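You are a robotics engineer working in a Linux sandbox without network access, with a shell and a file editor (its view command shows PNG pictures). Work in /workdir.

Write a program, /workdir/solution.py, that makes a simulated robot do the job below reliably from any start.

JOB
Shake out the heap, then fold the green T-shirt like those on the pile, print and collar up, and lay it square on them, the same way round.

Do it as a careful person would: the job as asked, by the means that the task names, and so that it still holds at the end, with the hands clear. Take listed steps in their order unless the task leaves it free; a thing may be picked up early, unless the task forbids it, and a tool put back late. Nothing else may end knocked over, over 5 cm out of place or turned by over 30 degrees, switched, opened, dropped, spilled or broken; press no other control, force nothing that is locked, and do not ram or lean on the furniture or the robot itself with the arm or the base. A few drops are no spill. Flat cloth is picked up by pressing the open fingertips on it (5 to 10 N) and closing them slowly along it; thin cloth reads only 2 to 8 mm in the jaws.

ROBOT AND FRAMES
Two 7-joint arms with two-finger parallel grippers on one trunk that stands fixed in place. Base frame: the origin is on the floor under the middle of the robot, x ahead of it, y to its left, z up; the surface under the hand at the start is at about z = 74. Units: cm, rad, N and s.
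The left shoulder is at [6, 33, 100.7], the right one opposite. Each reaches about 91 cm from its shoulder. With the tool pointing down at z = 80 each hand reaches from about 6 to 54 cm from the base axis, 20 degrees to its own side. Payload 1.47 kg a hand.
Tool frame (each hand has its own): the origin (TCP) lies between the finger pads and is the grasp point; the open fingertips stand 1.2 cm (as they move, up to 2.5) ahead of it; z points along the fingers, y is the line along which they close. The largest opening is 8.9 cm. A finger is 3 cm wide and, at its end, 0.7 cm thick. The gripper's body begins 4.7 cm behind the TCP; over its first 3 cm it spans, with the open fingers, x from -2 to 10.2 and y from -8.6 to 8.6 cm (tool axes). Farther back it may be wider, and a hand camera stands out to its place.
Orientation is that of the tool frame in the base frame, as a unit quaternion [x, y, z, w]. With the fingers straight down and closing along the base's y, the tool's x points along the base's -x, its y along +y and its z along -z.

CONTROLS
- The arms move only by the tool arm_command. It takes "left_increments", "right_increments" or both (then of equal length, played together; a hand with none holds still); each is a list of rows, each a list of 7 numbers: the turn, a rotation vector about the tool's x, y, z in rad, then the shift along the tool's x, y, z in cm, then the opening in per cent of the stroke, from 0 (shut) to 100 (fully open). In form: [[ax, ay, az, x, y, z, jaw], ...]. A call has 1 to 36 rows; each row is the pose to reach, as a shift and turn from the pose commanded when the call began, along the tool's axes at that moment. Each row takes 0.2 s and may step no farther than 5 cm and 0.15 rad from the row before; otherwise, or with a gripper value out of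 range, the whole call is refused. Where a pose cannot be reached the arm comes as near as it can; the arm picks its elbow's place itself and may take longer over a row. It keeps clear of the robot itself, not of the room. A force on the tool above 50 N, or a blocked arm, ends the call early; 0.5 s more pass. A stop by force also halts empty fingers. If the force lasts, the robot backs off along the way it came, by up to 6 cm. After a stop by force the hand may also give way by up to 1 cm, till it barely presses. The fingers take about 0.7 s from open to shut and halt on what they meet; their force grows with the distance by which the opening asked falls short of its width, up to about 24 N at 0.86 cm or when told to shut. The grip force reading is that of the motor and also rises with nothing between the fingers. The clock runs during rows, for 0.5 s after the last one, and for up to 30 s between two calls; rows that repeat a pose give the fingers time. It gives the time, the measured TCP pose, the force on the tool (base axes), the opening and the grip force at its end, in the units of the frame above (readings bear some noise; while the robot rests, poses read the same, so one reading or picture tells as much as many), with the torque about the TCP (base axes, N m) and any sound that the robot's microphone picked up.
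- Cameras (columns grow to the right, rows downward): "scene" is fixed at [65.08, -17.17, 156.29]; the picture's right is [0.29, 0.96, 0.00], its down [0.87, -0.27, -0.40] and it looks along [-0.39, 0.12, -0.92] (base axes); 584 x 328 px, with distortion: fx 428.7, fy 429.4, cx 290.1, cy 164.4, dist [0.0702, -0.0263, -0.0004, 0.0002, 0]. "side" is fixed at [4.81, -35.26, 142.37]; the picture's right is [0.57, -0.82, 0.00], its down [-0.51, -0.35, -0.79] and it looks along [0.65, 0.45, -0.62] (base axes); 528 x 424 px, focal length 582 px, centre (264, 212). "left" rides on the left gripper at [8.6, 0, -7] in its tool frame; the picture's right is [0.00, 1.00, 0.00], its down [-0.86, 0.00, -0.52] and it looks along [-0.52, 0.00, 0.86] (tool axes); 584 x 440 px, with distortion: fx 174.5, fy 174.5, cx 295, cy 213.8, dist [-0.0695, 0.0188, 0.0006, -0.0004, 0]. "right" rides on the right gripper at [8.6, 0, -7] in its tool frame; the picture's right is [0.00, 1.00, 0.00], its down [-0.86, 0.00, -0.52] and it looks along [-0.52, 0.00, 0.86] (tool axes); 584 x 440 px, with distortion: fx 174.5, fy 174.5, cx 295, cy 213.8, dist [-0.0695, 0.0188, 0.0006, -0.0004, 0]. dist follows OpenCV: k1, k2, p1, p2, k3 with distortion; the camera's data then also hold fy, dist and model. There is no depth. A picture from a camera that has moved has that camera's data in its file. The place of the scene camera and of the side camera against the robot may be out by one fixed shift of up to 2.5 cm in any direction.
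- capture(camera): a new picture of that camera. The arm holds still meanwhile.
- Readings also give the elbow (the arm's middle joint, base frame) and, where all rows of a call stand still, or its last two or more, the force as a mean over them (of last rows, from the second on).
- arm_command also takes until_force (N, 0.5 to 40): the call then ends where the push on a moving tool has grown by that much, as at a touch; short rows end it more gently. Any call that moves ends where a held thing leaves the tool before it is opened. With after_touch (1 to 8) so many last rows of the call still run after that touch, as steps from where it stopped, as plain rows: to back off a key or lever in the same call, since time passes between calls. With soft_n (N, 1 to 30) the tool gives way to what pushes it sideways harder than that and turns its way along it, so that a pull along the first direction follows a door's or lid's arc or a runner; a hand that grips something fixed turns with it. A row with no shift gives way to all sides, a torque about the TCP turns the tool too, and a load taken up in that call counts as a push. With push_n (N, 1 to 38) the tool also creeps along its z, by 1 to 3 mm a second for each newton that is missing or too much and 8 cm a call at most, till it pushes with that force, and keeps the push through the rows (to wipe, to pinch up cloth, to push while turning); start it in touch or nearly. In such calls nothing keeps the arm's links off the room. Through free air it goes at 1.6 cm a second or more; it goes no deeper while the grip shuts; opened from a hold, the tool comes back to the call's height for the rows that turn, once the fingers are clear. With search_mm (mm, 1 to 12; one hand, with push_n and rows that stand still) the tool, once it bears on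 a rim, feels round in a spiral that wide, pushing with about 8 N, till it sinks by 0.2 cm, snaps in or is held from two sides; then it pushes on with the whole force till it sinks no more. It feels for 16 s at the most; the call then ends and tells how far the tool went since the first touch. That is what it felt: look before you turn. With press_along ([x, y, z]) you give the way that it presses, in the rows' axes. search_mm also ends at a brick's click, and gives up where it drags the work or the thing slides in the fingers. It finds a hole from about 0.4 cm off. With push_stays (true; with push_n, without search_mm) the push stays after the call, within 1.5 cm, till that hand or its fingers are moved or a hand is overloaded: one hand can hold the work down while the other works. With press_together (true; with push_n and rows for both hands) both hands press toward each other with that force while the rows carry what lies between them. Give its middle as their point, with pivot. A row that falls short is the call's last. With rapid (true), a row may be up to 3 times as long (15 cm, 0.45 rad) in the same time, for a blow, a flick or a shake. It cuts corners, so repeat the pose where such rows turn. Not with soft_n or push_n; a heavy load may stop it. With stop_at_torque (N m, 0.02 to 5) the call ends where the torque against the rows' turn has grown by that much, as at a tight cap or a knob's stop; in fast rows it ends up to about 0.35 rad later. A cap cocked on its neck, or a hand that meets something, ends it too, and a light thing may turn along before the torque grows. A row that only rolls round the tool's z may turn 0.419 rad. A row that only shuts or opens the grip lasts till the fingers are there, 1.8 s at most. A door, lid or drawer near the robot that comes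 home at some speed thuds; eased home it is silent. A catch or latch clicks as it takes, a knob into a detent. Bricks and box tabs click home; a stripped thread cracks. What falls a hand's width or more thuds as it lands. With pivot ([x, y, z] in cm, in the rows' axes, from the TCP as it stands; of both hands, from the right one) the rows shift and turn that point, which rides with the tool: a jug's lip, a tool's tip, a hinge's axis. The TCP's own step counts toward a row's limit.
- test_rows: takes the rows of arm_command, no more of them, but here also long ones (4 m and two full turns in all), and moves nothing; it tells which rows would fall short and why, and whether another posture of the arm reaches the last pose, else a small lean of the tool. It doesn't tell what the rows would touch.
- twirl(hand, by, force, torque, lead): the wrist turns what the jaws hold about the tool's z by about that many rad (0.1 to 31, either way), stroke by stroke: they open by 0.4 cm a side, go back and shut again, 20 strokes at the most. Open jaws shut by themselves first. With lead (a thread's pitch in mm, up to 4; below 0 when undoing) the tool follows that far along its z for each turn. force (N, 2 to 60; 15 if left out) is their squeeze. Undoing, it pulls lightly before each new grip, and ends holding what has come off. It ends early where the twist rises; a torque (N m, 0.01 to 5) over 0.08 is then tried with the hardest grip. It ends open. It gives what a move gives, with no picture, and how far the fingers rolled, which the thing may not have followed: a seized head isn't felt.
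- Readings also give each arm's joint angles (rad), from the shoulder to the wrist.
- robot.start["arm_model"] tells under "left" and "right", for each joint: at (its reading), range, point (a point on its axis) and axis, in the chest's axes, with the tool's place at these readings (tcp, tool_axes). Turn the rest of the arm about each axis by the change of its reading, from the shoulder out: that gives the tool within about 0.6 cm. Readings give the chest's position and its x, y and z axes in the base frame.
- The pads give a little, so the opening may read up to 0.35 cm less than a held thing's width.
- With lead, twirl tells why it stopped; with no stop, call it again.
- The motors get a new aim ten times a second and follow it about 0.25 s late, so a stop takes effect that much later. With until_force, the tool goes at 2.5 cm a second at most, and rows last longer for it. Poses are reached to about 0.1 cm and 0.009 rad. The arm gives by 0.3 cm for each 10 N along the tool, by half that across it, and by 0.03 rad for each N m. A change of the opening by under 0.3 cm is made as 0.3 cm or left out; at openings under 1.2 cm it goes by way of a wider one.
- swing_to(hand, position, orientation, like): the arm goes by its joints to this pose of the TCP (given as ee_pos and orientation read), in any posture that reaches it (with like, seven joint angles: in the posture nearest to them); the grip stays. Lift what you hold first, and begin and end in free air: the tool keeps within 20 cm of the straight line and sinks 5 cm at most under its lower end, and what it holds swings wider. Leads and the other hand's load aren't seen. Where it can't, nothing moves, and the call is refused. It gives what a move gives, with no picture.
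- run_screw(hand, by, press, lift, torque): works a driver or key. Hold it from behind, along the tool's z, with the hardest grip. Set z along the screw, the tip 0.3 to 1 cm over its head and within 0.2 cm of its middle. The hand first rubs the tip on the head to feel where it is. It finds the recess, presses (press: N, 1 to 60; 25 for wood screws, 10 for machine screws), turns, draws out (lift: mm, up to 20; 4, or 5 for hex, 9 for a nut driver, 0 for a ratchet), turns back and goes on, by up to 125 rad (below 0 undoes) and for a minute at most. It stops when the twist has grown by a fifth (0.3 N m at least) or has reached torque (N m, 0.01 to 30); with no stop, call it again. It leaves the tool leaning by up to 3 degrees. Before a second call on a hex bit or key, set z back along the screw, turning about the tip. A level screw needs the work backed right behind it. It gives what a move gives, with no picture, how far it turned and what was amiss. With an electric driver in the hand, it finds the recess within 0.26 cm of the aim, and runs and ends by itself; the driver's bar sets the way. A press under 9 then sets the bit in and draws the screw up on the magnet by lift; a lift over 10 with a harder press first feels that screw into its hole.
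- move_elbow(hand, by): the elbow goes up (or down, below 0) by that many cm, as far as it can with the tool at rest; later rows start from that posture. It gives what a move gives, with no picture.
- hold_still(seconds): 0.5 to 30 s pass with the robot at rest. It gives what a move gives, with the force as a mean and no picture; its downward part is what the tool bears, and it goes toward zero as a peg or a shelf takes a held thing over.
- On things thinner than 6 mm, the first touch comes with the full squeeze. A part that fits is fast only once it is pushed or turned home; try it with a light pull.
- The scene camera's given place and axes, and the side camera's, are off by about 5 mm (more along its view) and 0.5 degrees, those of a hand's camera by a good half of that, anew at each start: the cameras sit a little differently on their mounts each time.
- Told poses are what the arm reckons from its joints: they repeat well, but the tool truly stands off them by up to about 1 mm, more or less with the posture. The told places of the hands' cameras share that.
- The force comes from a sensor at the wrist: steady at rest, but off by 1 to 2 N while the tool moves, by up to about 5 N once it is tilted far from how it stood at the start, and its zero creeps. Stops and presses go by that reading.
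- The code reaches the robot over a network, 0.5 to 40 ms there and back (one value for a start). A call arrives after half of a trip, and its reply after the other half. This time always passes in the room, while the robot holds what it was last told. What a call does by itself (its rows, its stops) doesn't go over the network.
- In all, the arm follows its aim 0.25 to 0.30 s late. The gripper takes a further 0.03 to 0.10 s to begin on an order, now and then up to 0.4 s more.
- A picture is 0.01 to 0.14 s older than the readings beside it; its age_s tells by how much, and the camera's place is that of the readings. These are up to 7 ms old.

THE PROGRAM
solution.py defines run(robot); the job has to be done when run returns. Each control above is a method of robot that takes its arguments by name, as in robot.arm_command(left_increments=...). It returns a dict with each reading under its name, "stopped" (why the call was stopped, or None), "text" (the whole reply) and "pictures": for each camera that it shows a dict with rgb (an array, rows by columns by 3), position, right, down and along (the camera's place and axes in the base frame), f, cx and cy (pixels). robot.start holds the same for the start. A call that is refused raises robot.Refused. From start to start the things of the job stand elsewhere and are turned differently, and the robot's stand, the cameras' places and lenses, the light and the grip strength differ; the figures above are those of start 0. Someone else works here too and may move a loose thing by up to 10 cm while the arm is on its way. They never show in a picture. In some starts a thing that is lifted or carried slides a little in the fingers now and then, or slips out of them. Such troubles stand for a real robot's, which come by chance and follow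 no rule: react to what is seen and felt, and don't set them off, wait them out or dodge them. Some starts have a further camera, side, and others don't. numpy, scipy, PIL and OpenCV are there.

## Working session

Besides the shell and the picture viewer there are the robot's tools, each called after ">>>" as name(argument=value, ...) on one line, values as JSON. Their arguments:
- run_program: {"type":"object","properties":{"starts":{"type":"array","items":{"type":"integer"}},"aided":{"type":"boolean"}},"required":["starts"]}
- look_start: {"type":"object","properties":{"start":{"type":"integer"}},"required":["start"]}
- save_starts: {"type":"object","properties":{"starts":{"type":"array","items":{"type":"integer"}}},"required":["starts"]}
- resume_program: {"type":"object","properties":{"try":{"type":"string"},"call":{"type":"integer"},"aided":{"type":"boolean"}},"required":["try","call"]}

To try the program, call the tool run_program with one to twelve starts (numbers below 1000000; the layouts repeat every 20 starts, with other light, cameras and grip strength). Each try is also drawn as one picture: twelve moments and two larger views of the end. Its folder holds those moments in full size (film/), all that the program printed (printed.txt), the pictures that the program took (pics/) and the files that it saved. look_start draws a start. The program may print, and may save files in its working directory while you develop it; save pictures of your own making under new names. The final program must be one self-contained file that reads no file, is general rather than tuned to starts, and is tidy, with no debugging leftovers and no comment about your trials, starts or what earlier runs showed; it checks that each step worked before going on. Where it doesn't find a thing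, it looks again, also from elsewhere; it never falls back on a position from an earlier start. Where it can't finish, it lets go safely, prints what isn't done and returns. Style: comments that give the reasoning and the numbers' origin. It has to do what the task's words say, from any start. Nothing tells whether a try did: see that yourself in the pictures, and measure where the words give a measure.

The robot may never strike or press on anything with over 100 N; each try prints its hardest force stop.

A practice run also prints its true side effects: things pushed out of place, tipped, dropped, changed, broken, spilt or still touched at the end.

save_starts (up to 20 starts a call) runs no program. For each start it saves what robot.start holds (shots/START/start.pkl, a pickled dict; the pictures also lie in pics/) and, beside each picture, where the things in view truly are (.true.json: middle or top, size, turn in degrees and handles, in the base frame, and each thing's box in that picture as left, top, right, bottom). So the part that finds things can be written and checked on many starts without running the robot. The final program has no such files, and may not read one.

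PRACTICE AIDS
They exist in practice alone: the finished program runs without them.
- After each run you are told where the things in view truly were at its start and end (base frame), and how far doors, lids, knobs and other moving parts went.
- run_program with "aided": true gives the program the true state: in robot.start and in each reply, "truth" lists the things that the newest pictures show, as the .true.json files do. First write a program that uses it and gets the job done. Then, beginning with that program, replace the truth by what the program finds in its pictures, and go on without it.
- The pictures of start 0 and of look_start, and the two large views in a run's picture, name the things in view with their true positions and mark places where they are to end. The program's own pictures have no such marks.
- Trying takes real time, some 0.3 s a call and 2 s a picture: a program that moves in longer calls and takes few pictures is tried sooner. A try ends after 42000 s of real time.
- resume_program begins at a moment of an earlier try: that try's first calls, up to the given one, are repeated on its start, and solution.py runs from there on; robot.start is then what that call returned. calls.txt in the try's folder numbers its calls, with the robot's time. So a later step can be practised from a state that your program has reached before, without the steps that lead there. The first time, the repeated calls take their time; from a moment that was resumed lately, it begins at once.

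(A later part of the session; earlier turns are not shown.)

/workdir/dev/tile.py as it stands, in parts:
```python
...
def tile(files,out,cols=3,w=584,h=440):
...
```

View /workdir/view/a.jpg

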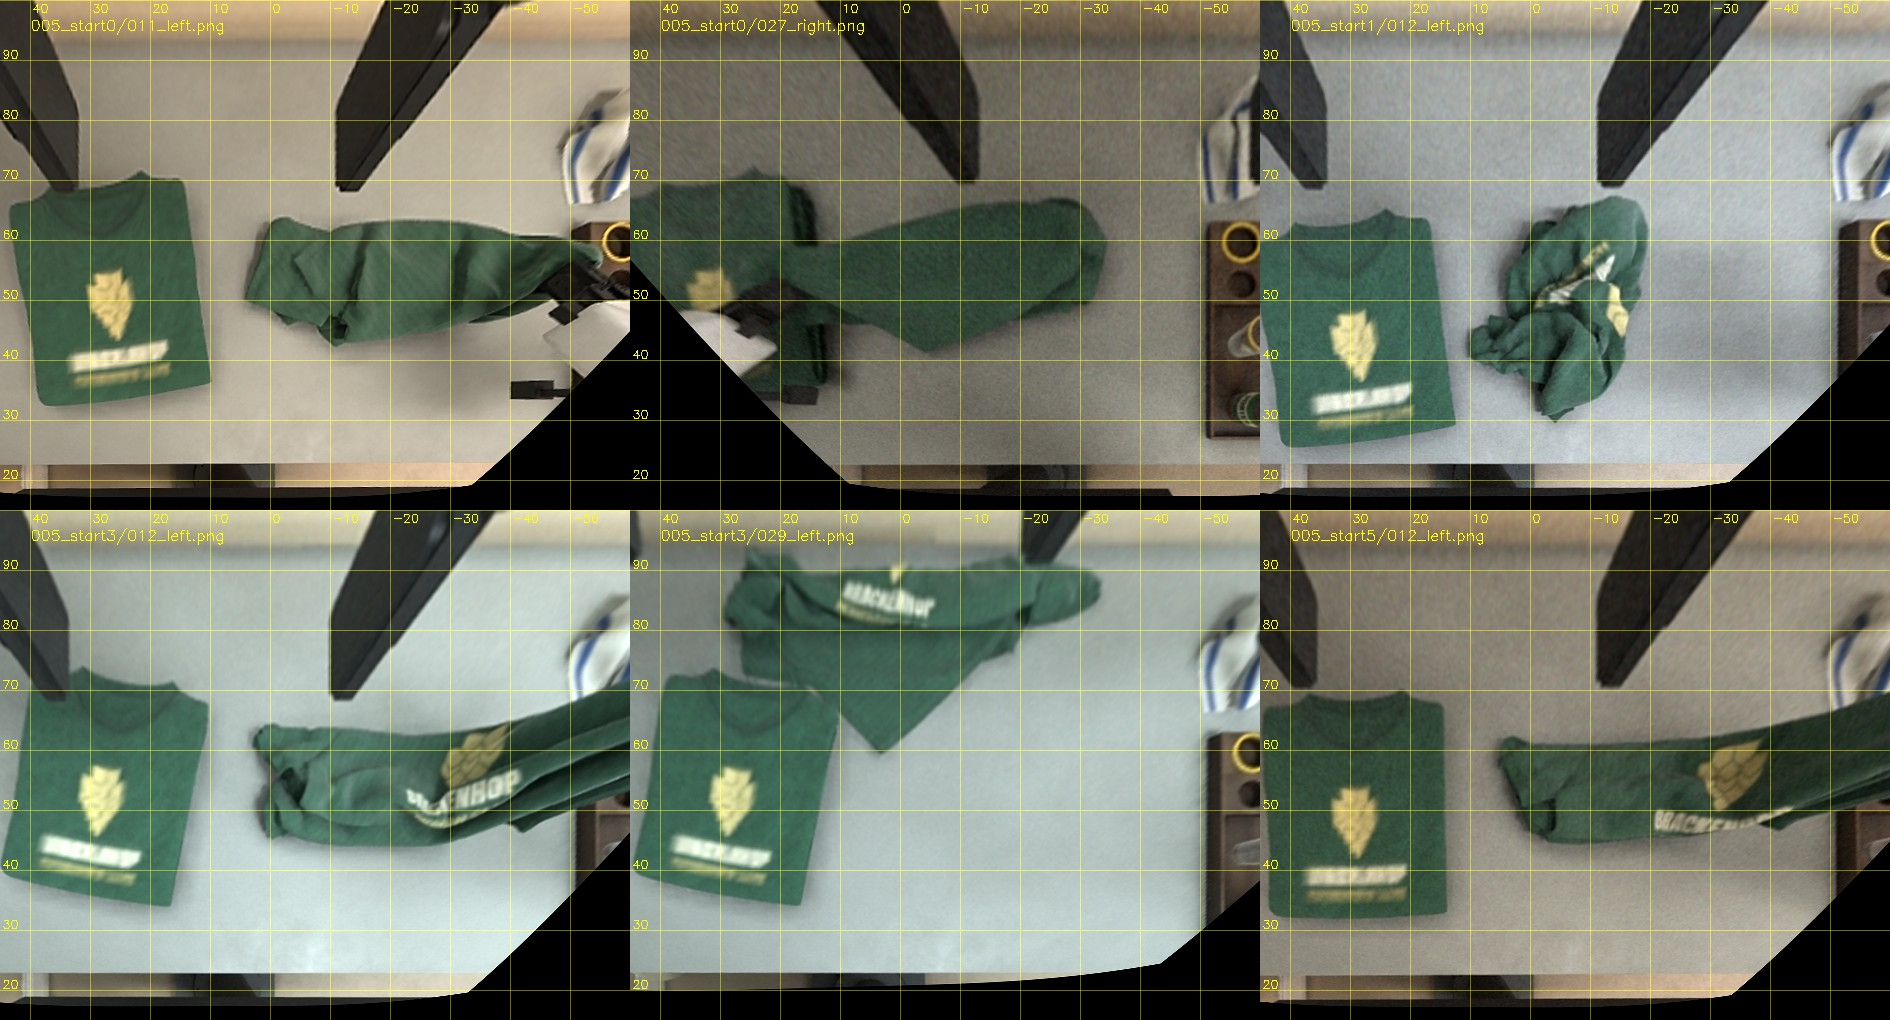

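View /workdir/view/t.jpg

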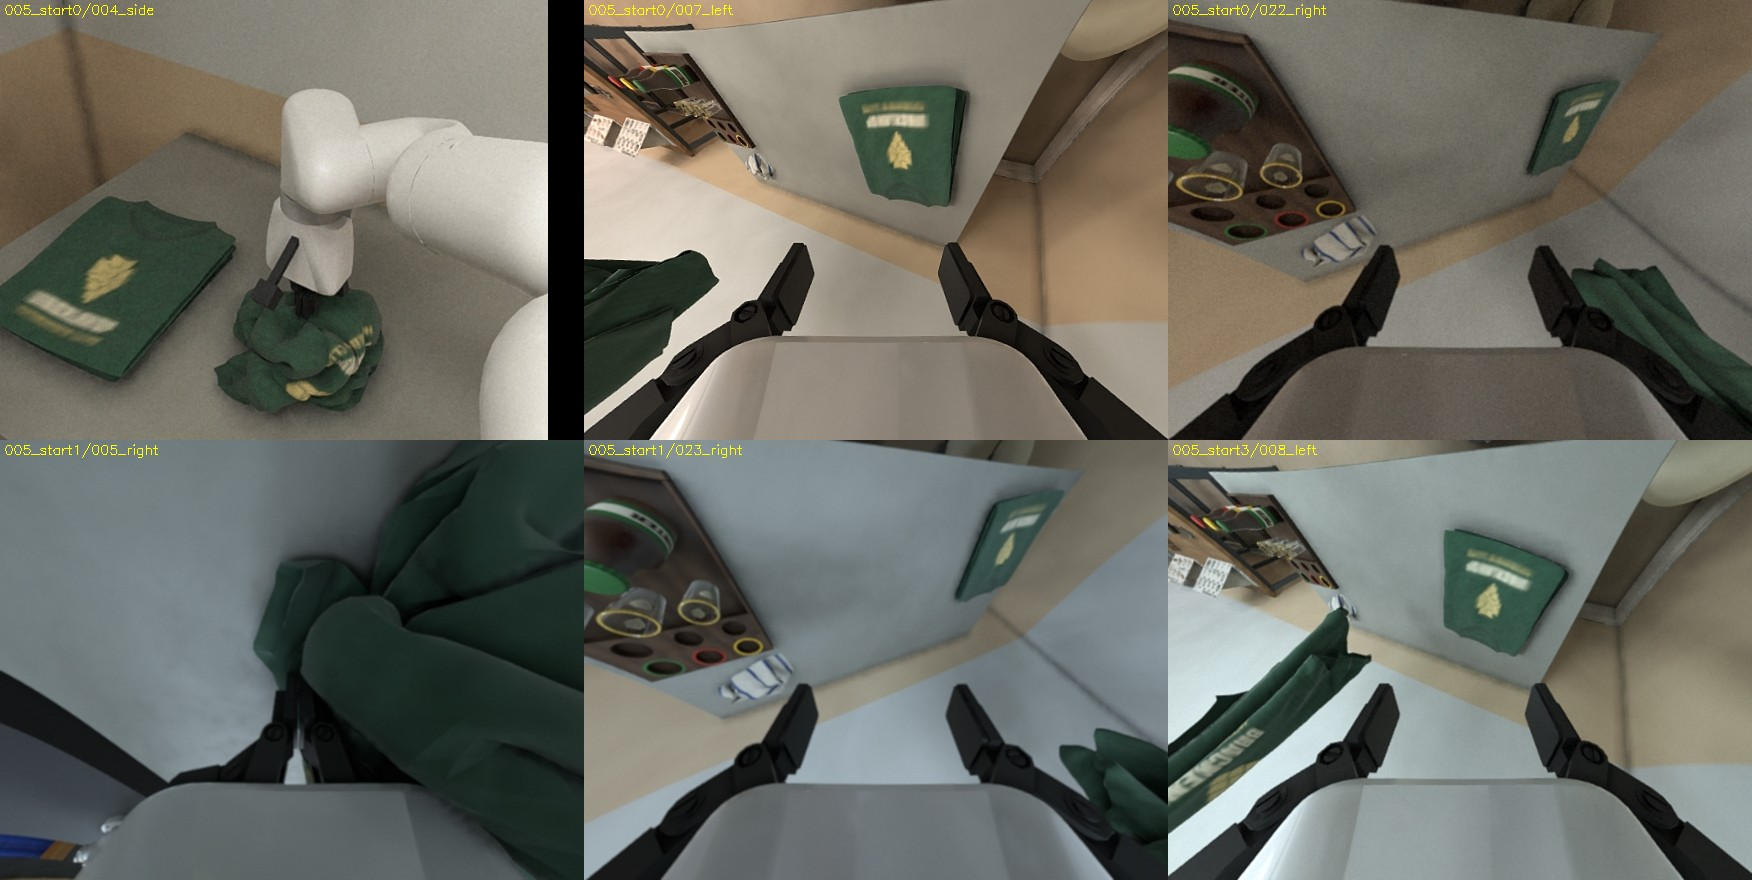

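```bash
cd /workdir; cat > dev/jit.py <<'E'
"""Tiny Python-subset -> x86-64 (AVX) compiler. Types: int64 and float4 (scalars are broadcast).
Argument annotations: 'v' float4 array, 'f' float32 array, 'i' int32 array, 'n' int, 's' float, 'x' 4-vector."""
import ast, inspect, textwrap, struct, mmap, ctypes, numpy as np
GP=[0,1,2,6,7,8,9,10,11]
class Comp:
    def __init__(s,fn):
        s.g=fn.__globals__; s.f=ast.parse(textwrap.dedent(inspect.getsource(fn))).body[0]
        s.b=bytearray(); s.var={}; s.lab={}; s.fix=[]; s.cons={}; s.nl=0; s.loops=[]; s.off=0
        s.args=[(a.arg,a.annotation.value) for a in s.f.args.args]
        for n,k in s.args: s.slot(n,{'n':'I','s':'V','x':'V'}.get(k,'P'+k))
        s.b+=b'\x53'; s.rr(0x8B,3,7); s.end=s.new()      # rbx = frame
        s.block(s.f.body); s.put(s.end); s.b+=b'\x5b\xc3'
        for p,l in s.fix: s.b[p:p+4]=struct.pack('<i',s.lab[l]-p-4)
    def slot(s,n,t):
        if n not in s.var: s.var[n]=(s.off,t); s.off+=16
        assert s.var[n][1]==t,(n,t,s.var[n]); return s.var[n][0]
    def const(s,raw):
        if raw not in s.cons: s.cons[raw]=s.off; s.off+=16
        return s.cons[raw]
    def new(s): s.nl+=1; return s.nl
    def put(s,l): s.lab[l]=len(s.b)
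    def jmp(s,l,cc=None):
        s.b+=b'\xe9' if cc is None else bytes([0x0f,0x80|cc]); s.fix.append((len(s.b),l)); s.b+=b'\0'*4
    def modrm(s,r,m):
        if isinstance(m,int): return bytes([0xc0|(r&7)<<3|m&7]),m>>3
        base,d=m
        if -128<=d<128: return bytes([0x40|(r&7)<<3|base&7])+struct.pack('<b',d),base>>3
        return bytes([0x80|(r&7)<<3|base&7])+struct.pack('<i',d),base>>3
    def rr(s,op,r,m,w=1):
        mb,B=s.modrm(r,m); s.b+=bytes([0x40|w<<3|(r>>3)<<2|B])+(bytes([op]) if op<256 else op.to_bytes(2,'big'))+mb
    def vex(s,op,r,v,m,pp=0,mm=1,w=0,imm=None):
        mb,B=s.modrm(r,m); s.b+=bytes([0xc4,(~(r>>3)&1)<<7|1<<6|(~B&1)<<5|mm,w<<7|(~v&15)<<3|pp,op])+mb+(b'' if imm is None else bytes([imm]))
    def cval(s,e):
        if isinstance(e,ast.Constant): return e.value
        if isinstance(e,ast.Name) and e.id not in s.var and isinstance(s.g.get(e.id),(int,float)): return s.g[e.id]
        if isinstance(e,ast.UnaryOp) and isinstance(e.op,ast.USub) and s.cval(e.operand) is not None: return -s.cval(e.operand)
    def ty(s,e):
        c=s.cval(e)
        if c is not None: return 'I' if isinstance(c,int) else 'V'
        if isinstance(e,ast.Name): return s.var[e.id][1]
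        if isinstance(e,ast.Subscript): return 'I' if s.var[e.value.id][1]=='Pi' else 'V'
        if isinstance(e,ast.UnaryOp): return s.ty(e.operand)
        if isinstance(e,ast.BinOp): return 'V' if 'V' in (s.ty(e.left),s.ty(e.right)) else 'I'
        if e.func.id in('min','max'): return 'V' if 'V' in map(s.ty,e.args) else 'I'
        return 'I' if e.func.id in('int','anygt') else 'V'
    def addr(s,e,g,x):
        o,t=s.var[e.value.id]; sh=4 if t=='Pv' else 2; i=e.slice; d=0
        if isinstance(i,ast.BinOp) and isinstance(i.op,ast.Add) and s.cval(i.right) is not None: d=s.cval(i.right); i=i.left
        if s.cval(i) is not None: s.rr(0x8B,GP[g],(3,o)); return GP[g],(s.cval(i)+d)<<sh
        s.I(i,g,x); s.rr(0xC1,4,GP[g]); s.b.append(sh); s.rr(0x03,GP[g],(3,o)); return GP[g],d<<sh
    def iop(s,e,g,x):
        if isinstance(e,ast.Name) and e.id in s.var: assert s.var[e.id][1]=='I',e.id; return (3,s.var[e.id][0])
        s.I(e,g,x); return GP[g]
    def I(s,e,g,x):
        r=GP[g]; c=s.cval(e); assert s.ty(e)=='I',ast.unparse(e)
        if c is not None: s.rr(0xC7,0,r); s.b+=struct.pack('<i',c)
        elif isinstance(e,ast.Name): s.rr(0x8B,r,(3,s.var[e.id][0]))
        elif isinstance(e,ast.Subscript): s.rr(0x63,r,s.addr(e,g,x))
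        elif isinstance(e,ast.UnaryOp): s.I(e.operand,g,x); s.rr(0xF7,3,r)
        elif isinstance(e,ast.BinOp):
            s.I(e.left,g,x); k=type(e.op)
            if k in(ast.LShift,ast.RShift): s.rr(0xC1,4 if k is ast.LShift else 7,r); s.b.append(s.cval(e.right))
            else: s.rr({ast.Add:3,ast.Sub:0x2B,ast.Mult:0x0FAF,ast.BitAnd:0x23,ast.BitXor:0x33,ast.BitOr:0x0B}[k],r,s.iop(e.right,g+1,x))
        elif e.func.id=='int': s.V(e.args[0],g,x); s.vex(0x2C,r,0,x,pp=2,w=1)
        elif e.func.id=='anygt':
            s.V(e.args[0],g,x); s.vex(0xC2,x,x,s.vop(e.args[1],g,x+1),imm=14); s.vex(0x50,r,0,x); s.rr(0x83,4,r); s.b.append(7)
        else:
            s.I(e.args[0],g,x); s.I(e.args[1],g+1,x); s.rr(0x3B,r,GP[g+1]); s.rr(0x0F4F if e.func.id=='min' else 0x0F4C,r,GP[g+1])
    def vop(s,e,g,x):
        c=s.cval(e)
        if c is not None: return (3,s.const(struct.pack('<f',c)*4))
        if isinstance(e,ast.Name) and s.var[e.id][1]=='V': return (3,s.var[e.id][0])
        if isinstance(e,ast.Subscript) and s.var[e.value.id][1]=='Pv': return s.addr(e,g,x)
        s.V(e,g,x); return x
    def perm(s,d,a,imm): s.vex(0x04,d,0,a,pp=1,mm=3,imm=imm)
    def V(s,e,g,x):
        assert x<13
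        if s.cval(e) is None and s.ty(e)=='I':
            s.I(e,g,x); s.vex(0x57,x,x,x); s.vex(0x2A,x,x,GP[g],pp=2,w=1); s.perm(x,x,0)
        elif s.cval(e) is not None or isinstance(e,ast.Name) or isinstance(e,ast.Subscript) and s.var[e.value.id][1]=='Pv': s.vex(0x10,x,0,s.vop(e,g,x))
        elif isinstance(e,ast.Subscript): s.vex(0x18,x,0,s.addr(e,g,x),pp=1,mm=2)
        elif isinstance(e,ast.UnaryOp): s.V(e.operand,g,x); s.vex(0x57,x,x,(3,s.const(b'\0\0\0\x80'*4)))
        elif isinstance(e,ast.BinOp): s.V(e.left,g,x); s.vex({ast.Add:0x58,ast.Sub:0x5C,ast.Mult:0x59,ast.Div:0x5E}[type(e.op)],x,x,s.vop(e.right,g,x+1))
        else:
            f=e.func.id; a=e.args; s.V(a[0],g,x)
            if f in('min','max'): s.vex(0x5D if f=='min' else 0x5F,x,x,s.vop(a[1],g,x+1))
            elif f=='sqrt': s.vex(0x51,x,0,x)
            elif f=='abs': s.vex(0x54,x,x,(3,s.const(b'\xff\xff\xff\x7f'*4)))
            elif f in('vx','vy','vz','vw'): s.perm(x,x,0x55*'xyzw'.index(f[1]))
            elif f=='dot':
                s.vex(0x59,x,x,s.vop(a[1],g,x+1)); s.perm(x+1,x,0); s.perm(x+2,x,0x55); s.perm(x,x,0xAA); s.vex(0x58,x+1,x+1,x+2); s.vex(0x58,x,x,x+1)
            elif f=='cross':
                s.V(a[1],g,x+1); s.perm(x+2,x,0xC9); s.perm(x+3,x+1,0xC9); s.vex(0x59,x,x,x+3); s.vex(0x59,x+2,x+2,x+1); s.vex(0x5C,x,x,x+2); s.perm(x,x,0xC9)
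            elif f=='vec':
                for k in (1,2,3):
                    s.vex(0x0C,x,x,s.vop(a[k] if k<len(a) else ast.Constant(0.),g,x+1),pp=1,mm=3,imm=1<<k)
            else: assert f=='float',f
    def cond(s,e,l,want):
        if isinstance(e,ast.BoolOp):
            if isinstance(e.op,ast.Or)==want:
                for v in e.values: s.cond(v,l,want)
            else:
                sk=s.new()
                for v in e.values[:-1]: s.cond(v,sk,not want)
                s.cond(e.values[-1],l,want); s.put(sk)
        elif isinstance(e,ast.UnaryOp) and isinstance(e.op,ast.Not): s.cond(e.operand,l,not want)
        elif isinstance(e,ast.Compare):
            a,b=e.left,e.comparators[0]; k=[ast.Lt,ast.GtE,ast.LtE,ast.Gt,ast.Eq,ast.NotEq].index(type(e.ops[0]))
            if 'V' in(s.ty(a),s.ty(b)): s.V(a,0,0); s.vex(0x2E,0,0,s.vop(b,0,1)); cc=[2,3,6,7,4,5][k]
            else: s.I(a,0,0); s.rr(0x3B,0,s.iop(b,1,0)); cc=[12,13,14,15,4,5][k]
            s.jmp(l,cc if want else cc^1)
        else: s.I(e,0,0); s.rr(0x85,0,0); s.jmp(l,5 if want else 4)
    def assign(s,t,v):
        if isinstance(t,ast.Name):
            ty=s.var[t.id][1] if t.id in s.var else s.ty(v)
            if ty=='I': s.I(v,0,0); s.rr(0x89,0,(3,s.slot(t.id,'I')))
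            else: s.V(v,0,0); s.vex(0x11,0,0,(3,s.slot(t.id,'V')))
        else:
            k=s.var[t.value.id][1]
            if k=='Pi': s.I(v,0,0); s.rr(0x89,0,s.addr(t,1,0),w=0)
            else: s.V(v,0,0); s.vex(0x11,0,0,s.addr(t,0,1),pp=2*(k=='Pf'))
    def block(s,body):
        for e in body:
            if isinstance(e,ast.Assign): s.assign(e.targets[0],e.value)
            elif isinstance(e,ast.AugAssign): s.assign(e.target,ast.BinOp(e.target,e.op,e.value))
            elif isinstance(e,ast.If):
                a,b=s.new(),s.new(); s.cond(e.test,a,False); s.block(e.body)
                if e.orelse: s.jmp(b)
                s.put(a); s.block(e.orelse); s.put(b)
            elif isinstance(e,(ast.For,ast.While)):
                top,nxt,out=s.new(),s.new(),s.new(); test=getattr(e,'test',None)
                if test is None:
                    a=e.iter.args; a=[ast.Constant(0)]*(len(a)==1)+a; lim=ast.Name('_%d'%top)
                    s.assign(e.target,a[0]); s.assign(lim,a[1]); test=ast.Compare(e.target,[ast.Lt()],[lim])
                s.put(top); s.cond(test,out,False); s.loops.append((nxt,out)); s.block(e.body); s.loops.pop(); s.put(nxt)
                if isinstance(e,ast.For): s.assign(e.target,ast.BinOp(e.target,ast.Add(),a[2] if len(a)>2 else ast.Constant(1)))
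                s.jmp(top); s.put(out)
            elif isinstance(e,ast.Continue): s.jmp(s.loops[-1][0])
            elif isinstance(e,ast.Break): s.jmp(s.loops[-1][1])
            elif isinstance(e,ast.Return): s.I(e.value,0,0); s.jmp(s.end)
            else: assert isinstance(e,ast.Expr)
def jit(fn):
    c=Comp(fn); m=mmap.mmap(-1,len(c.b)+64,prot=7); m.write(bytes(c.b))
    f=ctypes.CFUNCTYPE(ctypes.c_int64,ctypes.c_void_p)(ctypes.addressof(ctypes.c_char.from_buffer(m)))
    fr=mmap.mmap(-1,c.off+64); ad=ctypes.addressof(ctypes.c_char.from_buffer(fr))
    for raw,o in c.cons.items(): fr[o:o+16]=raw
    def call(*a):
        assert len(a)==len(c.args)
        for i,((n,k),v) in enumerate(zip(c.args,a)):
            if k=='n': struct.pack_into('<q',fr,16*i,int(v))
            elif k=='s': struct.pack_into('<4f',fr,16*i,v,v,v,v)
            elif k=='x': struct.pack_into('<4f',fr,16*i,*(list(v)+[0])[:4])
            else:
                assert v.dtype==(np.int32 if k=='i' else np.float32) and v.flags.c_contiguous,n
                struct.pack_into('<Q',fr,16*i,v.ctypes.data)
        return f(ad)
    call.keep=m; return call
E
cat > dev/cloth.py <<'E'
"""Rehearsal cloth: small-step XPBD T-shirt with self contact. Units cm, s."""
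import numpy as np, cv2
from scipy.spatial import Delaunay
from jit import jit
HS=16383
@jit
def broad(X:'v',V:'v',nv:'n',T:'i',nt:'n',E:'i',ne:'n',R:'v',m:'s',horizon:'s',head:'i',nxt:'i',item:'i',LO:'v',HI:'v',VF:'i',EE:'i',cnt:'i',cap:'n'):
    for i in range(HS+1): head[i]=-1
    k=0
    for t in range(nt):
        a=X[T[3*t]]; b=X[T[3*t+1]]; c=X[T[3*t+2]]
        lo=min(min(a,b),c)-m; hi=max(max(a,b),c)+m; LO[t]=lo; HI[t]=hi
        lo=(lo+500.)*0.4; hi=(hi+500.)*0.4
        for ix in range(int(vx(lo)),min(int(vx(hi)),int(vx(lo))+3)+1):
            for iy in range(int(vy(lo)),min(int(vy(hi)),int(vy(lo))+3)+1):
                for iz in range(int(vz(lo)),min(int(vz(hi)),int(vz(lo))+3)+1):
                    h=(ix*1009+iy*31+iz*7919)&HS; item[k]=t; nxt[k]=head[h]; head[h]=k; k+=1
    n=0
    for i in range(nv):
        p=X[i]; q=(p+500.)*0.4; k=head[(int(vx(q))*1009+int(vy(q))*31+int(vz(q))*7919)&HS]
        while k>=0:
            t=item[k]; k=nxt[k]
            if anygt(LO[t],p) or anygt(p,HI[t]): continue
            if T[3*t]==i or T[3*t+1]==i or T[3*t+2]==i: continue
            if n<cap: VF[2*n]=i; VF[2*n+1]=t; n+=1
    cnt[0]=n
    for i in range(HS+1): head[i]=-1
    n=0
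    for e in range(ne):
        i0=E[2*e]; i1=E[2*e+1]; a=X[i0]; b=X[i1]; lo=min(a,b); hi=max(a,b); LO[e]=lo-m; HI[e]=hi+m
        q=((a+b)*0.5+500.)*0.4; cx=int(vx(q)); cy=int(vy(q)); cz=int(vz(q))
        for ix in range(cx-1,cx+2):
            for iy in range(cy-1,cy+2):
                for iz in range(cz-1,cz+2):
                    k=head[(ix*1009+iy*31+iz*7919)&HS]
                    while k>=0:
                        t=k; k=nxt[k]
                        if anygt(LO[t],hi) or anygt(lo,HI[t]): continue
                        j0=E[2*t]; j1=E[2*t+1]
                        if j0==i0 or j0==i1 or j1==i0 or j1==i1: continue
                        c=X[j0]; d1=b-a; d2=X[j1]-c; r=a-c; aa=dot(d1,d1); ee=dot(d2,d2); f=dot(d2,r); cc=dot(d1,r); bb=dot(d1,d2)
                        u=min(max((bb*f-cc*ee)/(aa*ee-bb*bb+1e-6),0.),1.); w=min(max((bb*u+f)/ee,0.),1.); u=min(max((bb*w-cc)/aa,0.),1.)
                        r=r+d1*u-d2*w
                        if dot(r,r)<m*m and n<cap: EE[2*n]=e; EE[2*n+1]=t; n+=1
        h=(cx*1009+cy*31+cz*7919)&HS; nxt[e]=head[h]; head[h]=e
    cnt[1]=n
    return 0
@jit
def narrow(X:'v',V:'v',W:'f',T:'i',E:'i',VF:'i',EE:'i',cnt:'i',th:'s',hz:'s',CI:'i',CD:'v',cap:'n',off:'i'):
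    n=0
    for k in range(cnt[0]):
        i=VF[2*k]; t=VF[2*k+1]*3; ia=T[t]; ib=T[t+1]; ic=T[t+2]
        a=X[ia]; e1=X[ib]-a; e2=X[ic]-a; p=X[i]-a; d11=dot(e1,e1); d12=dot(e1,e2); d22=dot(e2,e2); p1=dot(p,e1); p2=dot(p,e2)
        den=1./(d11*d22-d12*d12+1e-9); u=(d22*p1-d12*p2)*den; v=(d11*p2-d12*p1)*den; w=1.-u-v
        if min(min(u,v),w)<-0.2: continue
        u=max(u,0.); v=max(v,0.); w=max(w,0.); den=1./(u+v+w); u*=den; v*=den; w*=den
        d=p-e1*u-e2*v; l=sqrt(dot(d,d))+1e-9; d=d/l
        r=V[i]-V[ia]*w-V[ib]*u-V[ic]*v
        if l>th+0.04+max(-dot(r,d),0.)*hz*1.5 or n>=cap: continue
        if off[i]+off[ia]+off[ib]+off[ic]>0: continue
        m=W[i]+W[ia]*w*w+W[ib]*u*u+W[ic]*v*v
        if m<0.03: continue
        CI[4*n]=i; CI[4*n+1]=ia; CI[4*n+2]=ib; CI[4*n+3]=ic; CD[2*n]=vec(1.,-w,-u,-v); CD[2*n+1]=vec(vx(d),vy(d),vz(d),1./m); n+=1
    for k in range(cnt[1]):
        t=EE[2*k]*2; i=E[t]; ia=E[t+1]; t=EE[2*k+1]*2; ib=E[t]; ic=E[t+1]
        a=X[i]; c=X[ib]; e1=X[ia]-a; e2=X[ic]-c; r=a-c; aa=dot(e1,e1); ee=dot(e2,e2); f=dot(e2,r); cc=dot(e1,r); bb=dot(e1,e2)
        u=(bb*f-cc*ee)/(aa*ee-bb*bb+1e-5); w=(bb*u+f)/ee
        if min(u,w)<-0.1 or max(u,w)>1.1: continue
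        w=min(max(w,0.),1.); u=min(max((bb*w-cc)/aa,0.),1.)
        d=r+e1*u-e2*w; l=sqrt(dot(d,d))+1e-9; d=d/l; v=1.-u; z=1.-w
        r=V[i]*v+V[ia]*u-V[ib]*z-V[ic]*w
        if l>th+0.02+max(-dot(r,d),0.)*hz*1.5 or n>=cap: continue
        if off[i]+off[ia]+off[ib]+off[ic]>0: continue
        m=W[i]*v*v+W[ia]*u*u+W[ib]*z*z+W[ic]*w*w
        if m<0.03: continue
        CI[4*n]=i; CI[4*n+1]=ia; CI[4*n+2]=ib; CI[4*n+3]=ic; CD[2*n]=vec(v,u,-z,-w); CD[2*n+1]=vec(vx(d),vy(d),vz(d),1./m); n+=1
    return n
@jit
def sub(X:'v',P:'v',V:'v',W:'f',nv:'n',E:'i',EL:'f',ne:'n',B:'i',BK:'v',BA:'f',nb:'n',CI:'i',CD:'v',nc:'n',BOX:'v',nbox:'n',h:'s',steps:'n',th:'s',mu:'s',mug:'s',damp:'s',soft:'s',al:'s',visc:'s'):
    g=vec(0.,0.,-981.)*h; up=vec(0.,0.,1.)
    for it in range(steps):
        for i in range(nv):
            v=V[i]
            if W[i]>0.: v=v*damp+g
            P[i]=X[i]; X[i]=X[i]+v*h
        for e in range(ne):
            i=E[2*e]; j=E[2*e+1]; a=X[i]; b=X[j]; d=a-b; l=sqrt(dot(d,d))+1e-9; c=l-EL[e]; wi=W[i]; wj=W[j]
            c=max(c,c*soft)
            d=d*(c/(l*(wi+wj+al))); X[i]=a-d*wi; X[j]=b+d*wj
        for e in range(nb):
            i=B[4*e]; j=B[4*e+1]; m=B[4*e+2]; n=B[4*e+3]; k=BK[e]; a=X[i]; b=X[j]; c=X[m]; d=X[n]
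            k0=vx(k); k1=vy(k); k2=vz(k); k3=vw(k); q=(b-a)*k1+(c-a)*k2+(d-a)*k3; v=P[i]; v=q-((P[j]-v)*k1+(P[m]-v)*k2+(P[n]-v)*k3)
            q=(q+v*visc)*BA[e]
            X[i]=a-q*(k0*W[i]); X[j]=b-q*(k1*W[j]); X[m]=c-q*(k2*W[m]); X[n]=d-q*(k3*W[n])
        for e in range(nc):
            i=CI[4*e]; j=CI[4*e+1]; m=CI[4*e+2]; n=CI[4*e+3]; k=CD[2*e]; nn=CD[2*e+1]; a=X[i]; b=X[j]; c=X[m]; d=X[n]
            k1=vy(k); k2=vz(k); k3=vw(k); q=(b-a)*k1+(c-a)*k2+(d-a)*k3; l=th-dot(q,nn)
            if l<=0.: continue
            v=P[i]; v=q-((P[j]-v)*k1+(P[m]-v)*k2+(P[n]-v)*k3); vn=dot(v,nn); l=min(l,max(-vn,0.)+0.002); v=v-nn*vn
            q=(nn*l-v*min(mu*l/(sqrt(dot(v,v))+1e-9),1.))*vw(nn); q=vec(vx(q),vy(q),vz(q))
            X[i]=a+q*(vx(k)*W[i]); X[j]=b+q*(k1*W[j]); X[m]=c+q*(k2*W[m]); X[n]=d+q*(k3*W[n])
        for i in range(nv):
            a=X[i]
            if W[i]>0. and vz(a)<6.:
                for e in range(nbox):
                    q=a-BOX[4*e]; k=BOX[4*e+1]; k0=BOX[4*e+2]; k1=cross(up,k0); q=vec(dot(q,k0),dot(q,k1),vz(q))
                    d=q-min(max(q,-k),k); l=dot(d,d)
                    if l>0.25: continue
                    l=sqrt(l)
                    if l<1e-6: nn=up; l=0.05
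                    else: nn=(k0*vx(d)+k1*vy(d)+up*vz(d))/l; l=0.5-l
                    v=a-P[i]; vn=dot(v,nn); l=min(l,max(-vn,0.)+0.01); v=v-nn*vn
                    a=a+nn*l-v*min(mug*BOX[4*e+3]*l/(sqrt(dot(v,v))+1e-9),1.)
                X[i]=a
            V[i]=(a-P[i])/h
    return 0
@jit
def crossings(X:'v',T:'i',VF:'i',cnt:'i',NB:'i',NS:'i',off:'i'):
    n=0
    for k in range(cnt[0]):
        i=VF[2*k]; t=VF[2*k+1]*3; ia=T[t]; ib=T[t+1]; ic=T[t+2]; a=X[ia]; e1=X[ib]-a; e2=X[ic]-a; nn=cross(e1,e2); p=X[i]-a; s=dot(p,nn)
        for q in range(NS[i],NS[i+1]):
            j=NB[q]
            if j==ia or j==ib or j==ic: continue
            r=X[j]-a; u=dot(r,nn)
            if u*s>=0.: continue
            r=p+(r-p)*(s/(s-u)); u=dot(cross(e1,r),nn); v=dot(cross(r,e2),nn)
            if u>0. and v>0. and u+v<dot(nn,nn):
                n+=1
                if abs(s)<abs(dot(X[j]-a,nn)): off[i]=1
                else: off[j]=1
    return n
# half outline (lateral, below the collar points)
HALF=dict(neck=(7.3,0.),sh=(20.5,7.6),S=(35.6,20.3),cuff=(27.3,31.6),pit=(23.3,29.5),hem=(23.6,64.))
def mesh(d=1.6):
    def seg(a,b,first=False):
        a,b=np.array(a),np.array(b); n=max(1,round(np.linalg.norm(b-a)/d)); return [a+(b-a)*t for t in np.arange(0 if first else 1,n+1)/n]
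    H=HALF; top=seg(H['neck'],H['sh'],True)+seg(H['sh'],H['S']); cuff=seg(H['S'],H['cuff'])[:-1]; side=seg(H['cuff'],H['pit'],True)+seg(H['pit'],H['hem'])
    hem=seg(H['hem'],(-H['hem'][0],64.))[:-1]; mir=lambda L:[p*[-1,1] for p in L[::-1]]
    UV=[]; PAN=[]; T=[]; shared={}; TP=[]
    for pan,depth in ((0,7.5),(1,1.8)):
        n=12 if pan==0 else 9; neck=[np.array([-7.3*np.cos(a),depth*np.sin(a)]) for a in (np.arange(1,n+2)*np.pi/(n+2) if pan==0 else np.arccos(1-2*np.arange(1,n)/n))]
        parts=[(top,1),(cuff,0),(side,1),(hem,0),(mir(side),1),(mir(cuff),0),(mir(top),1),(neck,0)]
        Bd=np.array([p for L,_ in parts for p in L]); sm=[k for L,k in parts for p in L]; poly=Bd.astype(np.float32)
        G=np.array([(i*d+(j%2)*d/2+pan*.5*d,j*d*.866+pan*.45) for j in range(50) for i in range(-26,26)])
        G=G[[cv2.pointPolygonTest(poly,tuple(map(float,p)),True)>.62*d for p in G]]
        Pt=np.vstack([Bd,G]); tri=Delaunay(Pt).simplices; tri=tri[[cv2.pointPolygonTest(poly,tuple(map(float,Pt[t].mean(0))),True)>.05 for t in tri]]
        ids=[]
        for k,p in enumerate(Pt):
            if k<len(sm) and sm[k]:
                key=tuple(np.round(p,3))
                if key not in shared: shared[key]=len(UV); UV.append(p); PAN.append(.5)
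                ids.append(shared[key])
            else: ids.append(len(UV)); UV.append(p); PAN.append(pan)
        ids=np.array(ids); PANa=np.array(PAN)
        for t in ids[tri]:
            if pan==1 and (PANa[t]==.5).all(): continue
            T.append(t); TP.append(pan)
    return np.array(UV),np.array(PAN),np.array(T,np.int32),np.array(TP)
class Cloth:
    def __init__(s,ell=1.25,mu=.5,mug=.5,damp=1.6,th=.16):
        s.UV,s.PAN,s.T,s.TP=mesh(); s.n=n=len(s.UV); s.h=1/2000; s.mu,s.mug,s.damp,s.th=mu,mug,damp,th
        U=s.UV; ed={}
        for k,t in enumerate(s.T):
            for a in range(3): ed.setdefault(tuple(sorted((t[a],t[(a+1)%3]))),[]).append((t[(a+2)%3],s.TP[k]))
        keys=list(ed); rs=np.random.RandomState(0); keys=[keys[i] for i in rs.permutation(len(keys))]
        s.E=np.array(keys,np.int32); s.EL=np.linalg.norm(U[s.E[:,0]]-U[s.E[:,1]],axis=1).astype(np.float32)
        cr=lambda a,b:abs(a[0]*b[1]-a[1]*b[0]); cot=lambda a,b:a@b/cr(a,b); B=[];K=[];A=[]
        for (i,j) in keys:
            o=ed[i,j]
            if len(o)!=2 or o[0][1]!=o[1][1]: continue
            m,q=o[0][0],o[1][0]; e=U[j]-U[i]
            c1,c2,c3,c4=cot(e,U[m]-U[i]),cot(e,U[q]-U[i]),cot(-e,U[m]-U[j]),cot(-e,U[q]-U[j])
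            k=np.array([c3+c4,c1+c2,-c1-c3,-c2-c4]); ar=(cr(e,U[m]-U[i])+cr(e,U[q]-U[i]))/2
            kap=981*ell**3/ar/2.2*s.h**2; B.append((i,j,m,q)); K.append(k); A.append(kap/(1+kap*11*(k@k)))
        s.B=np.array(B,np.int32); s.BK=np.array(K,np.float32); s.BA=np.array(A,np.float32)
        nb=[[] for _ in range(n)]
        for i,j in keys: nb[i].append(j); nb[j].append(i)
        s.NB=np.array(sum(nb,[]),np.int32); s.NS=np.cumsum([0]+[len(x) for x in nb]).astype(np.int32)
        s.X=np.zeros((n,4),np.float32); s.V=s.X.copy(); s.P=s.X.copy(); s.W=np.ones(n,np.float32); s.off=np.zeros(n,np.int32)
        s.pile=None; s.set_boxes(); s.tick=0; s.ncross=0; s.still=0
    O=np.array([50,0,74.])
    def set_boxes(s):
        bx=[((59,-16.7,74-4),(36,65.2,4),0,1),((-2,0,70),(20,46,4),0,1),((44.5,-65,74),(17.5,13.8,2.2),0,1)]
        if s.pile is not None: bx.append(((*s.pile[:2],74),(17.8,13.9,3.5),s.pile[2],1.2))
        s.BOX=np.array([[[*(np.array(c)-s.O),0],[*(np.array(h)-.42),0],[np.cos(a),np.sin(a),0,0],[m]*4] for c,h,a,m in bx],np.float32)
    @property
    def x(s): return s.X[:,:3]+s.O
    def flat(s,top,ang,face_up,z=74.3):
        """collar middle at top; hem lies in direction ang"""
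        u=np.array([np.cos(ang),np.sin(ang)]); v=np.array([-u[1],u[0]])*(1 if face_up else -1)
        s.X[:,:2]=np.array(top)+s.UV[:,:1]*v+s.UV[:,1:]*u-s.O[:2]; s.X[:,2]=z-74+(.5-s.PAN)*.24*(1 if face_up else -1); s.V[:]=0; s.still=0
    def near(s,u,v,pan=None):
        d=np.linalg.norm(s.UV-[u,v],axis=1)
        if pan is not None: d[s.PAN==1-pan]=99
        return int(np.argmin(d))
    def step(s,pins=None):
        """20 ms; pins = (indices, world targets)"""
        s.W[:]=1; moving=False
        if pins is not None and len(pins[0]):
            s.W[pins[0]]=0; vp=(pins[1]-s.O-s.X[pins[0],:3])/.02; moving=np.abs(vp).max()>.05
        if moving: s.still=0
        if s.still>15: return
        w=WORK
        for k in range(5):
            if s.W.min()==0: s.V[pins[0],:3]=vp
            if k==0 or (k==3 and s.vmax>25):
                s.vmax=float(np.abs(s.V[:,:3]).max())
                broad(s.X,s.V,s.n,s.T,len(s.T),s.E,len(s.E),s.X,s.th+(.55 if s.vmax>10 else .3),0.,*w[:8],CAP)
                s.off[:]=0; s.ncross=crossings(s.X,s.T,w[5],w[7],s.NB,s.NS,s.off)
            s.nc=narrow(s.X,s.V,s.W,s.T,s.E,w[5],w[6],w[7],s.th,.004,w[8],w[9],CAP,s.off)
            sub(s.X,s.P,s.V,s.W,s.n,s.E,s.EL,len(s.E),s.B,s.BK,s.BA,len(s.B),w[8],w[9],s.nc,s.BOX,len(s.BOX),s.h,8,s.th,s.mu,s.mug,1-s.damp*s.h,.08,.15,10.)
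        s.still=s.still+1 if np.percentile(np.abs(s.V[:,:3]).max(1),99)<1.2 else 0
CAP=400000
WORK=[np.zeros(HS+1,np.int32),np.zeros(400000,np.int32),np.zeros(400000,np.int32),np.zeros((12000,4),np.float32),np.zeros((12000,4),np.float32),
      np.zeros(2*CAP,np.int32),np.zeros(2*CAP,np.int32),np.zeros(2,np.int32),np.zeros(4*CAP,np.int32),np.zeros((2*CAP,4),np.float32)]
E
cat > dev/render.py <<'E'
import numpy as np, cv2
from jit import jit
from geo import project
@jit
def raster(P:'v',T:'i',nt:'n',Z:'f',OUT:'v',w:'n',h:'n'):
    for t in range(nt):
        a=P[T[3*t]]; b=P[T[3*t+1]]; c=P[T[3*t+2]]; lo=min(min(a,b),c); hi=max(max(a,b),c)
        if vx(lo)<-5000. or vx(hi)-vx(lo)>400. or vy(hi)-vy(lo)>400.: continue
        e1=b-a; e2=c-a; d=vz(cross(e1,e2))
        if abs(d)<1e-9: continue
        for y in range(max(int(vy(lo)),0),min(int(vy(hi))+2,h)):
            for x in range(max(int(vx(lo)),0),min(int(vx(hi))+2,w)):
                p=vec(float(x),float(y),0.)-a; u=vz(cross(p,e2))/d; v=vz(cross(e1,p))/d
                if u<0. or v<0. or u+v>1.: continue
                z=vz(a+e1*u+e2*v); k=y*w+x
                if z<Z[k]: Z[k]=z; OUT[k]=vec(float(t),u,v,z)
    return 0
def draw(P,T,w,h,Z=None):
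    P4=np.zeros((len(P),4),np.float32); P4[:,:3]=P; Z=np.full((h,w),1e9,np.float32) if Z is None else Z; O=np.full((h,w,4),-1,np.float32)
    raster(P4,np.ascontiguousarray(T,np.int32),len(T),Z,O,w,h); return O,Z
GREEN=np.array([52,92,70.])
def texture(front):
    s=8; im=np.empty((68*s,76*s,3),np.float32); im[:]=GREEN; q=lambda L:np.int32([[(u+38)*s,(v+1)*s] for u,v in L])
    d=7.5 if front else 1.8
    cv2.polylines(im,[q([(-8.2*np.cos(a),(d+1)*np.sin(a)) for a in np.linspace(0,np.pi,20)])],False,tuple(GREEN*.85),2*s)
    if front:
        cv2.fillPoly(im,[q([(-2.2,15),(2.2,15),(2.2,17),(3.5,16.8),(3.3,20.5),(0,26.3),(-3.3,20.5),(-3.5,16.8),(-2.2,17)])],(205,190,125))
        cv2.putText(im,'BRACKENHOP',(int((38-7.9)*s),int(30.9*s)),0,.62,(215,215,205),3); cv2.putText(im,'HOMEBREW CLUB',(int((38-7.6)*s),int(33.4*s)),0,.46,(190,175,115),1)
    return cv2.GaussianBlur(im,(0,0),1)
TEX=[texture(1),texture(0)]
def shade(c,O,view):
    """colours of the pixels that show cloth"""
    m=O[...,0]>=0; t=O[m,0].astype(int); u,v=O[m,1:2],O[m,2:3]; T=c.T[t]; x=c.x
    mix=lambda A:A[T[:,0]]*(1-u-v)+A[T[:,1]]*u+A[T[:,2]]*v
    fn=np.cross(x[c.T[:,1]]-x[c.T[:,0]],x[c.T[:,2]]-x[c.T[:,0]]); fn/=np.linalg.norm(fn,axis=1,keepdims=True)+1e-9
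    vn=np.zeros((c.n,3))
    for k in range(3): np.add.at(vn,c.T[:,k],fn*np.where((c.PAN[c.T[:,k]]==.5)&(c.TP==1),0,1)[:,None])
    n=mix(vn); n/=np.linalg.norm(n,axis=1,keepdims=True)+1e-9; eye=view-mix(x) if np.ndim(view) else np.array([0,0,1.])
    n*=np.sign((n*eye).sum(1,keepdims=True)); uv=np.clip(((mix(c.UV)+[38,1])*8).astype(int),0,[607,543])
    outside=((fn[t]*eye).sum(1)<0)==(c.TP[t]==0)
    col=np.where(((c.TP[t]==0)&outside)[:,None],TEX[0][uv[:,1],uv[:,0]],TEX[1][uv[:,1],uv[:,0]])
    return m,col*(.66+.3*n[:,2:]+.14*(n@[.5,.6,0])[:,None])
def views(c,label='',sc=5,win=((15,100),(-55,50))):
    """top view with height shading, front and side view"""
    x=c.x; (x0,x1),(y0,y1)=win; w,h=int((y1-y0)*sc),int((x1-x0)*sc)
    O,Z=draw(np.c_[(y1-x[:,1])*sc,(x1-x[:,0])*sc,-x[:,2]],c.T,w,h); im=np.full((h,w,3),150.,np.float32)
    if c.pile is not None:
        a=c.pile[2]; R=np.array([[np.cos(a),-np.sin(a)],[np.sin(a),np.cos(a)]]); p=np.array([[1,1],[1,-1],[-1,-1],[-1,1]])*[18.3,14]@R.T+c.pile[:2]
        pp=[np.int32(np.c_[(y1-p[:,1])*sc,(x1-p[:,0])*sc])]; cv2.fillPoly(im,pp,(110,110,160))
    m,col=shade(c,O,0); im[m]=col*1.5; H=np.where(m,-Z,74).astype(np.float32); im*=np.clip(1+np.clip(H-cv2.GaussianBlur(H,(0,0),3),-.6,.3)*.9,.3,1.3)[...,None]
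    if c.pile is not None: cv2.polylines(im,pp,True,(255,0,0),1)
    im=np.clip(im,0,255).astype(np.uint8)
    for v in range(20,100,10): cv2.putText(im,str(v),(0,int((x1-v)*sc)+3),0,.3,(0,0,0))
    for v in range(-50,50,10): cv2.putText(im,str(v),(int((y1-v)*sc)-6,h-2),0,.3,(0,0,0))
    if x[:,2].max()>92:
        ctr=x.mean(0); zt=x[:,2].max()+3; k=0
        for P,eye,ww in ((np.c_[(ctr[1]-x[:,1]+40)*3,(zt-x[:,2])*3,x[:,0]],ctr-[1e3,0,0],240),(np.c_[(x[:,0]-ctr[0]+20)*3,(zt-x[:,2])*3,x[:,1]],ctr-[0,1e3,0],120)):
            O,Z=draw(P,c.T,ww,240); sub=np.full((240,ww,3),200.); m,col=shade(c,O,eye); sub[m]=col*2; Zs=np.where(m,Z,Z[m].max() if m.any() else 0).astype(np.float32)
            sub*=np.clip(1-np.clip(Zs-cv2.GaussianBlur(Zs,(0,0),2),0,1)*.6*m,.3,1)[...,None]; im[:240,w-360+k:w-360+k+ww]=np.clip(sub,0,255)[:h]; k+=ww
    cv2.putText(im,label,(18,14),0,.45,(255,255,0),1); return im[:,:,::-1].copy()
E
cat > dev/t1.py <<'E'
import time,numpy as np
from cloth import *; from render import *; from tile import tile
c=Cloth(); print(c.n,len(c.T),len(c.E)); c.flat((85,-15),np.pi,True); ims=[]
def run(c,ids,paths,T):
    p0=[c.x[i].copy() for i in ids]; n=int(T/.02); t0=time.time()
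    for k in range(1,n+1):
        t=k/n; t=t*t*(3-2*t); c.step((np.concatenate(ids),np.vstack([p+(np.array(g)-p.mean(0))*t if g is not None else p for p,g in zip(p0,paths)])) if ids else None)
    print('%.1f s/s'%((time.time()-t0)/T),c.nc,c.ncross,WORK[7],c.x[:,2].min())
pat=lambda u,v:np.where(np.linalg.norm(c.UV-[u,v],axis=1)<1.6)[0]
run(c,[],[],.5); ims.append(views(c))
S=pat(33,20.5); run(c,[S],[(50,-5,162)],3); run(c,[S],[None],2); ims.append(views(c))
for n,uv in dict(A=(-23.6,64),B=(23.6,64),S2=(-35.6,20.3),neck=(0,1.8)).items(): print(n,c.x[c.near(*uv)])
A=pat(-22,62); run(c,[S,A],[(34,-44,128),(34,21,128)],3); run(c,[S,A],[None,None],1); ims.append(views(c))
run(c,[S,A],[(82,-44,79),(82,21,79)],3.2); run(c,[],[],1); ims.append(views(c))
tile(ims,'/workdir/view/t.jpg',2,525,425)
E
cd dev; time python3 t1.py
```

```text
2810 5505 8317
2.0 s/s 9817 0 [15580 10240] 71.70825386047363
2.9 s/s 2681 0 [28944 38005] 91.32100677490234
2.5 s/s 2591 0 [16294 20557] 90.68733596801758
A [45.96556044 -5.51733303 90.68733597]
B [ 46.78847098 -16.3296833  116.33883286]
S2 [52.65633559 -6.6505785  94.18755722]
neck [ 54.64662361  -1.75255954 124.47800064]
3.1 s/s 720 1457 [22865 22387] 84.6968183517456
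2.0 s/s 710 1071 [8971 8753] 84.68341255187988
3.3 s/s 6527 4922 [49304 71970] 74.07999968528748
4.8 s/s 5516 7775 [52151 78789] 74.07999968528748
real	0m42.568s
user	0m42.279s
sys	0m0.160s
```

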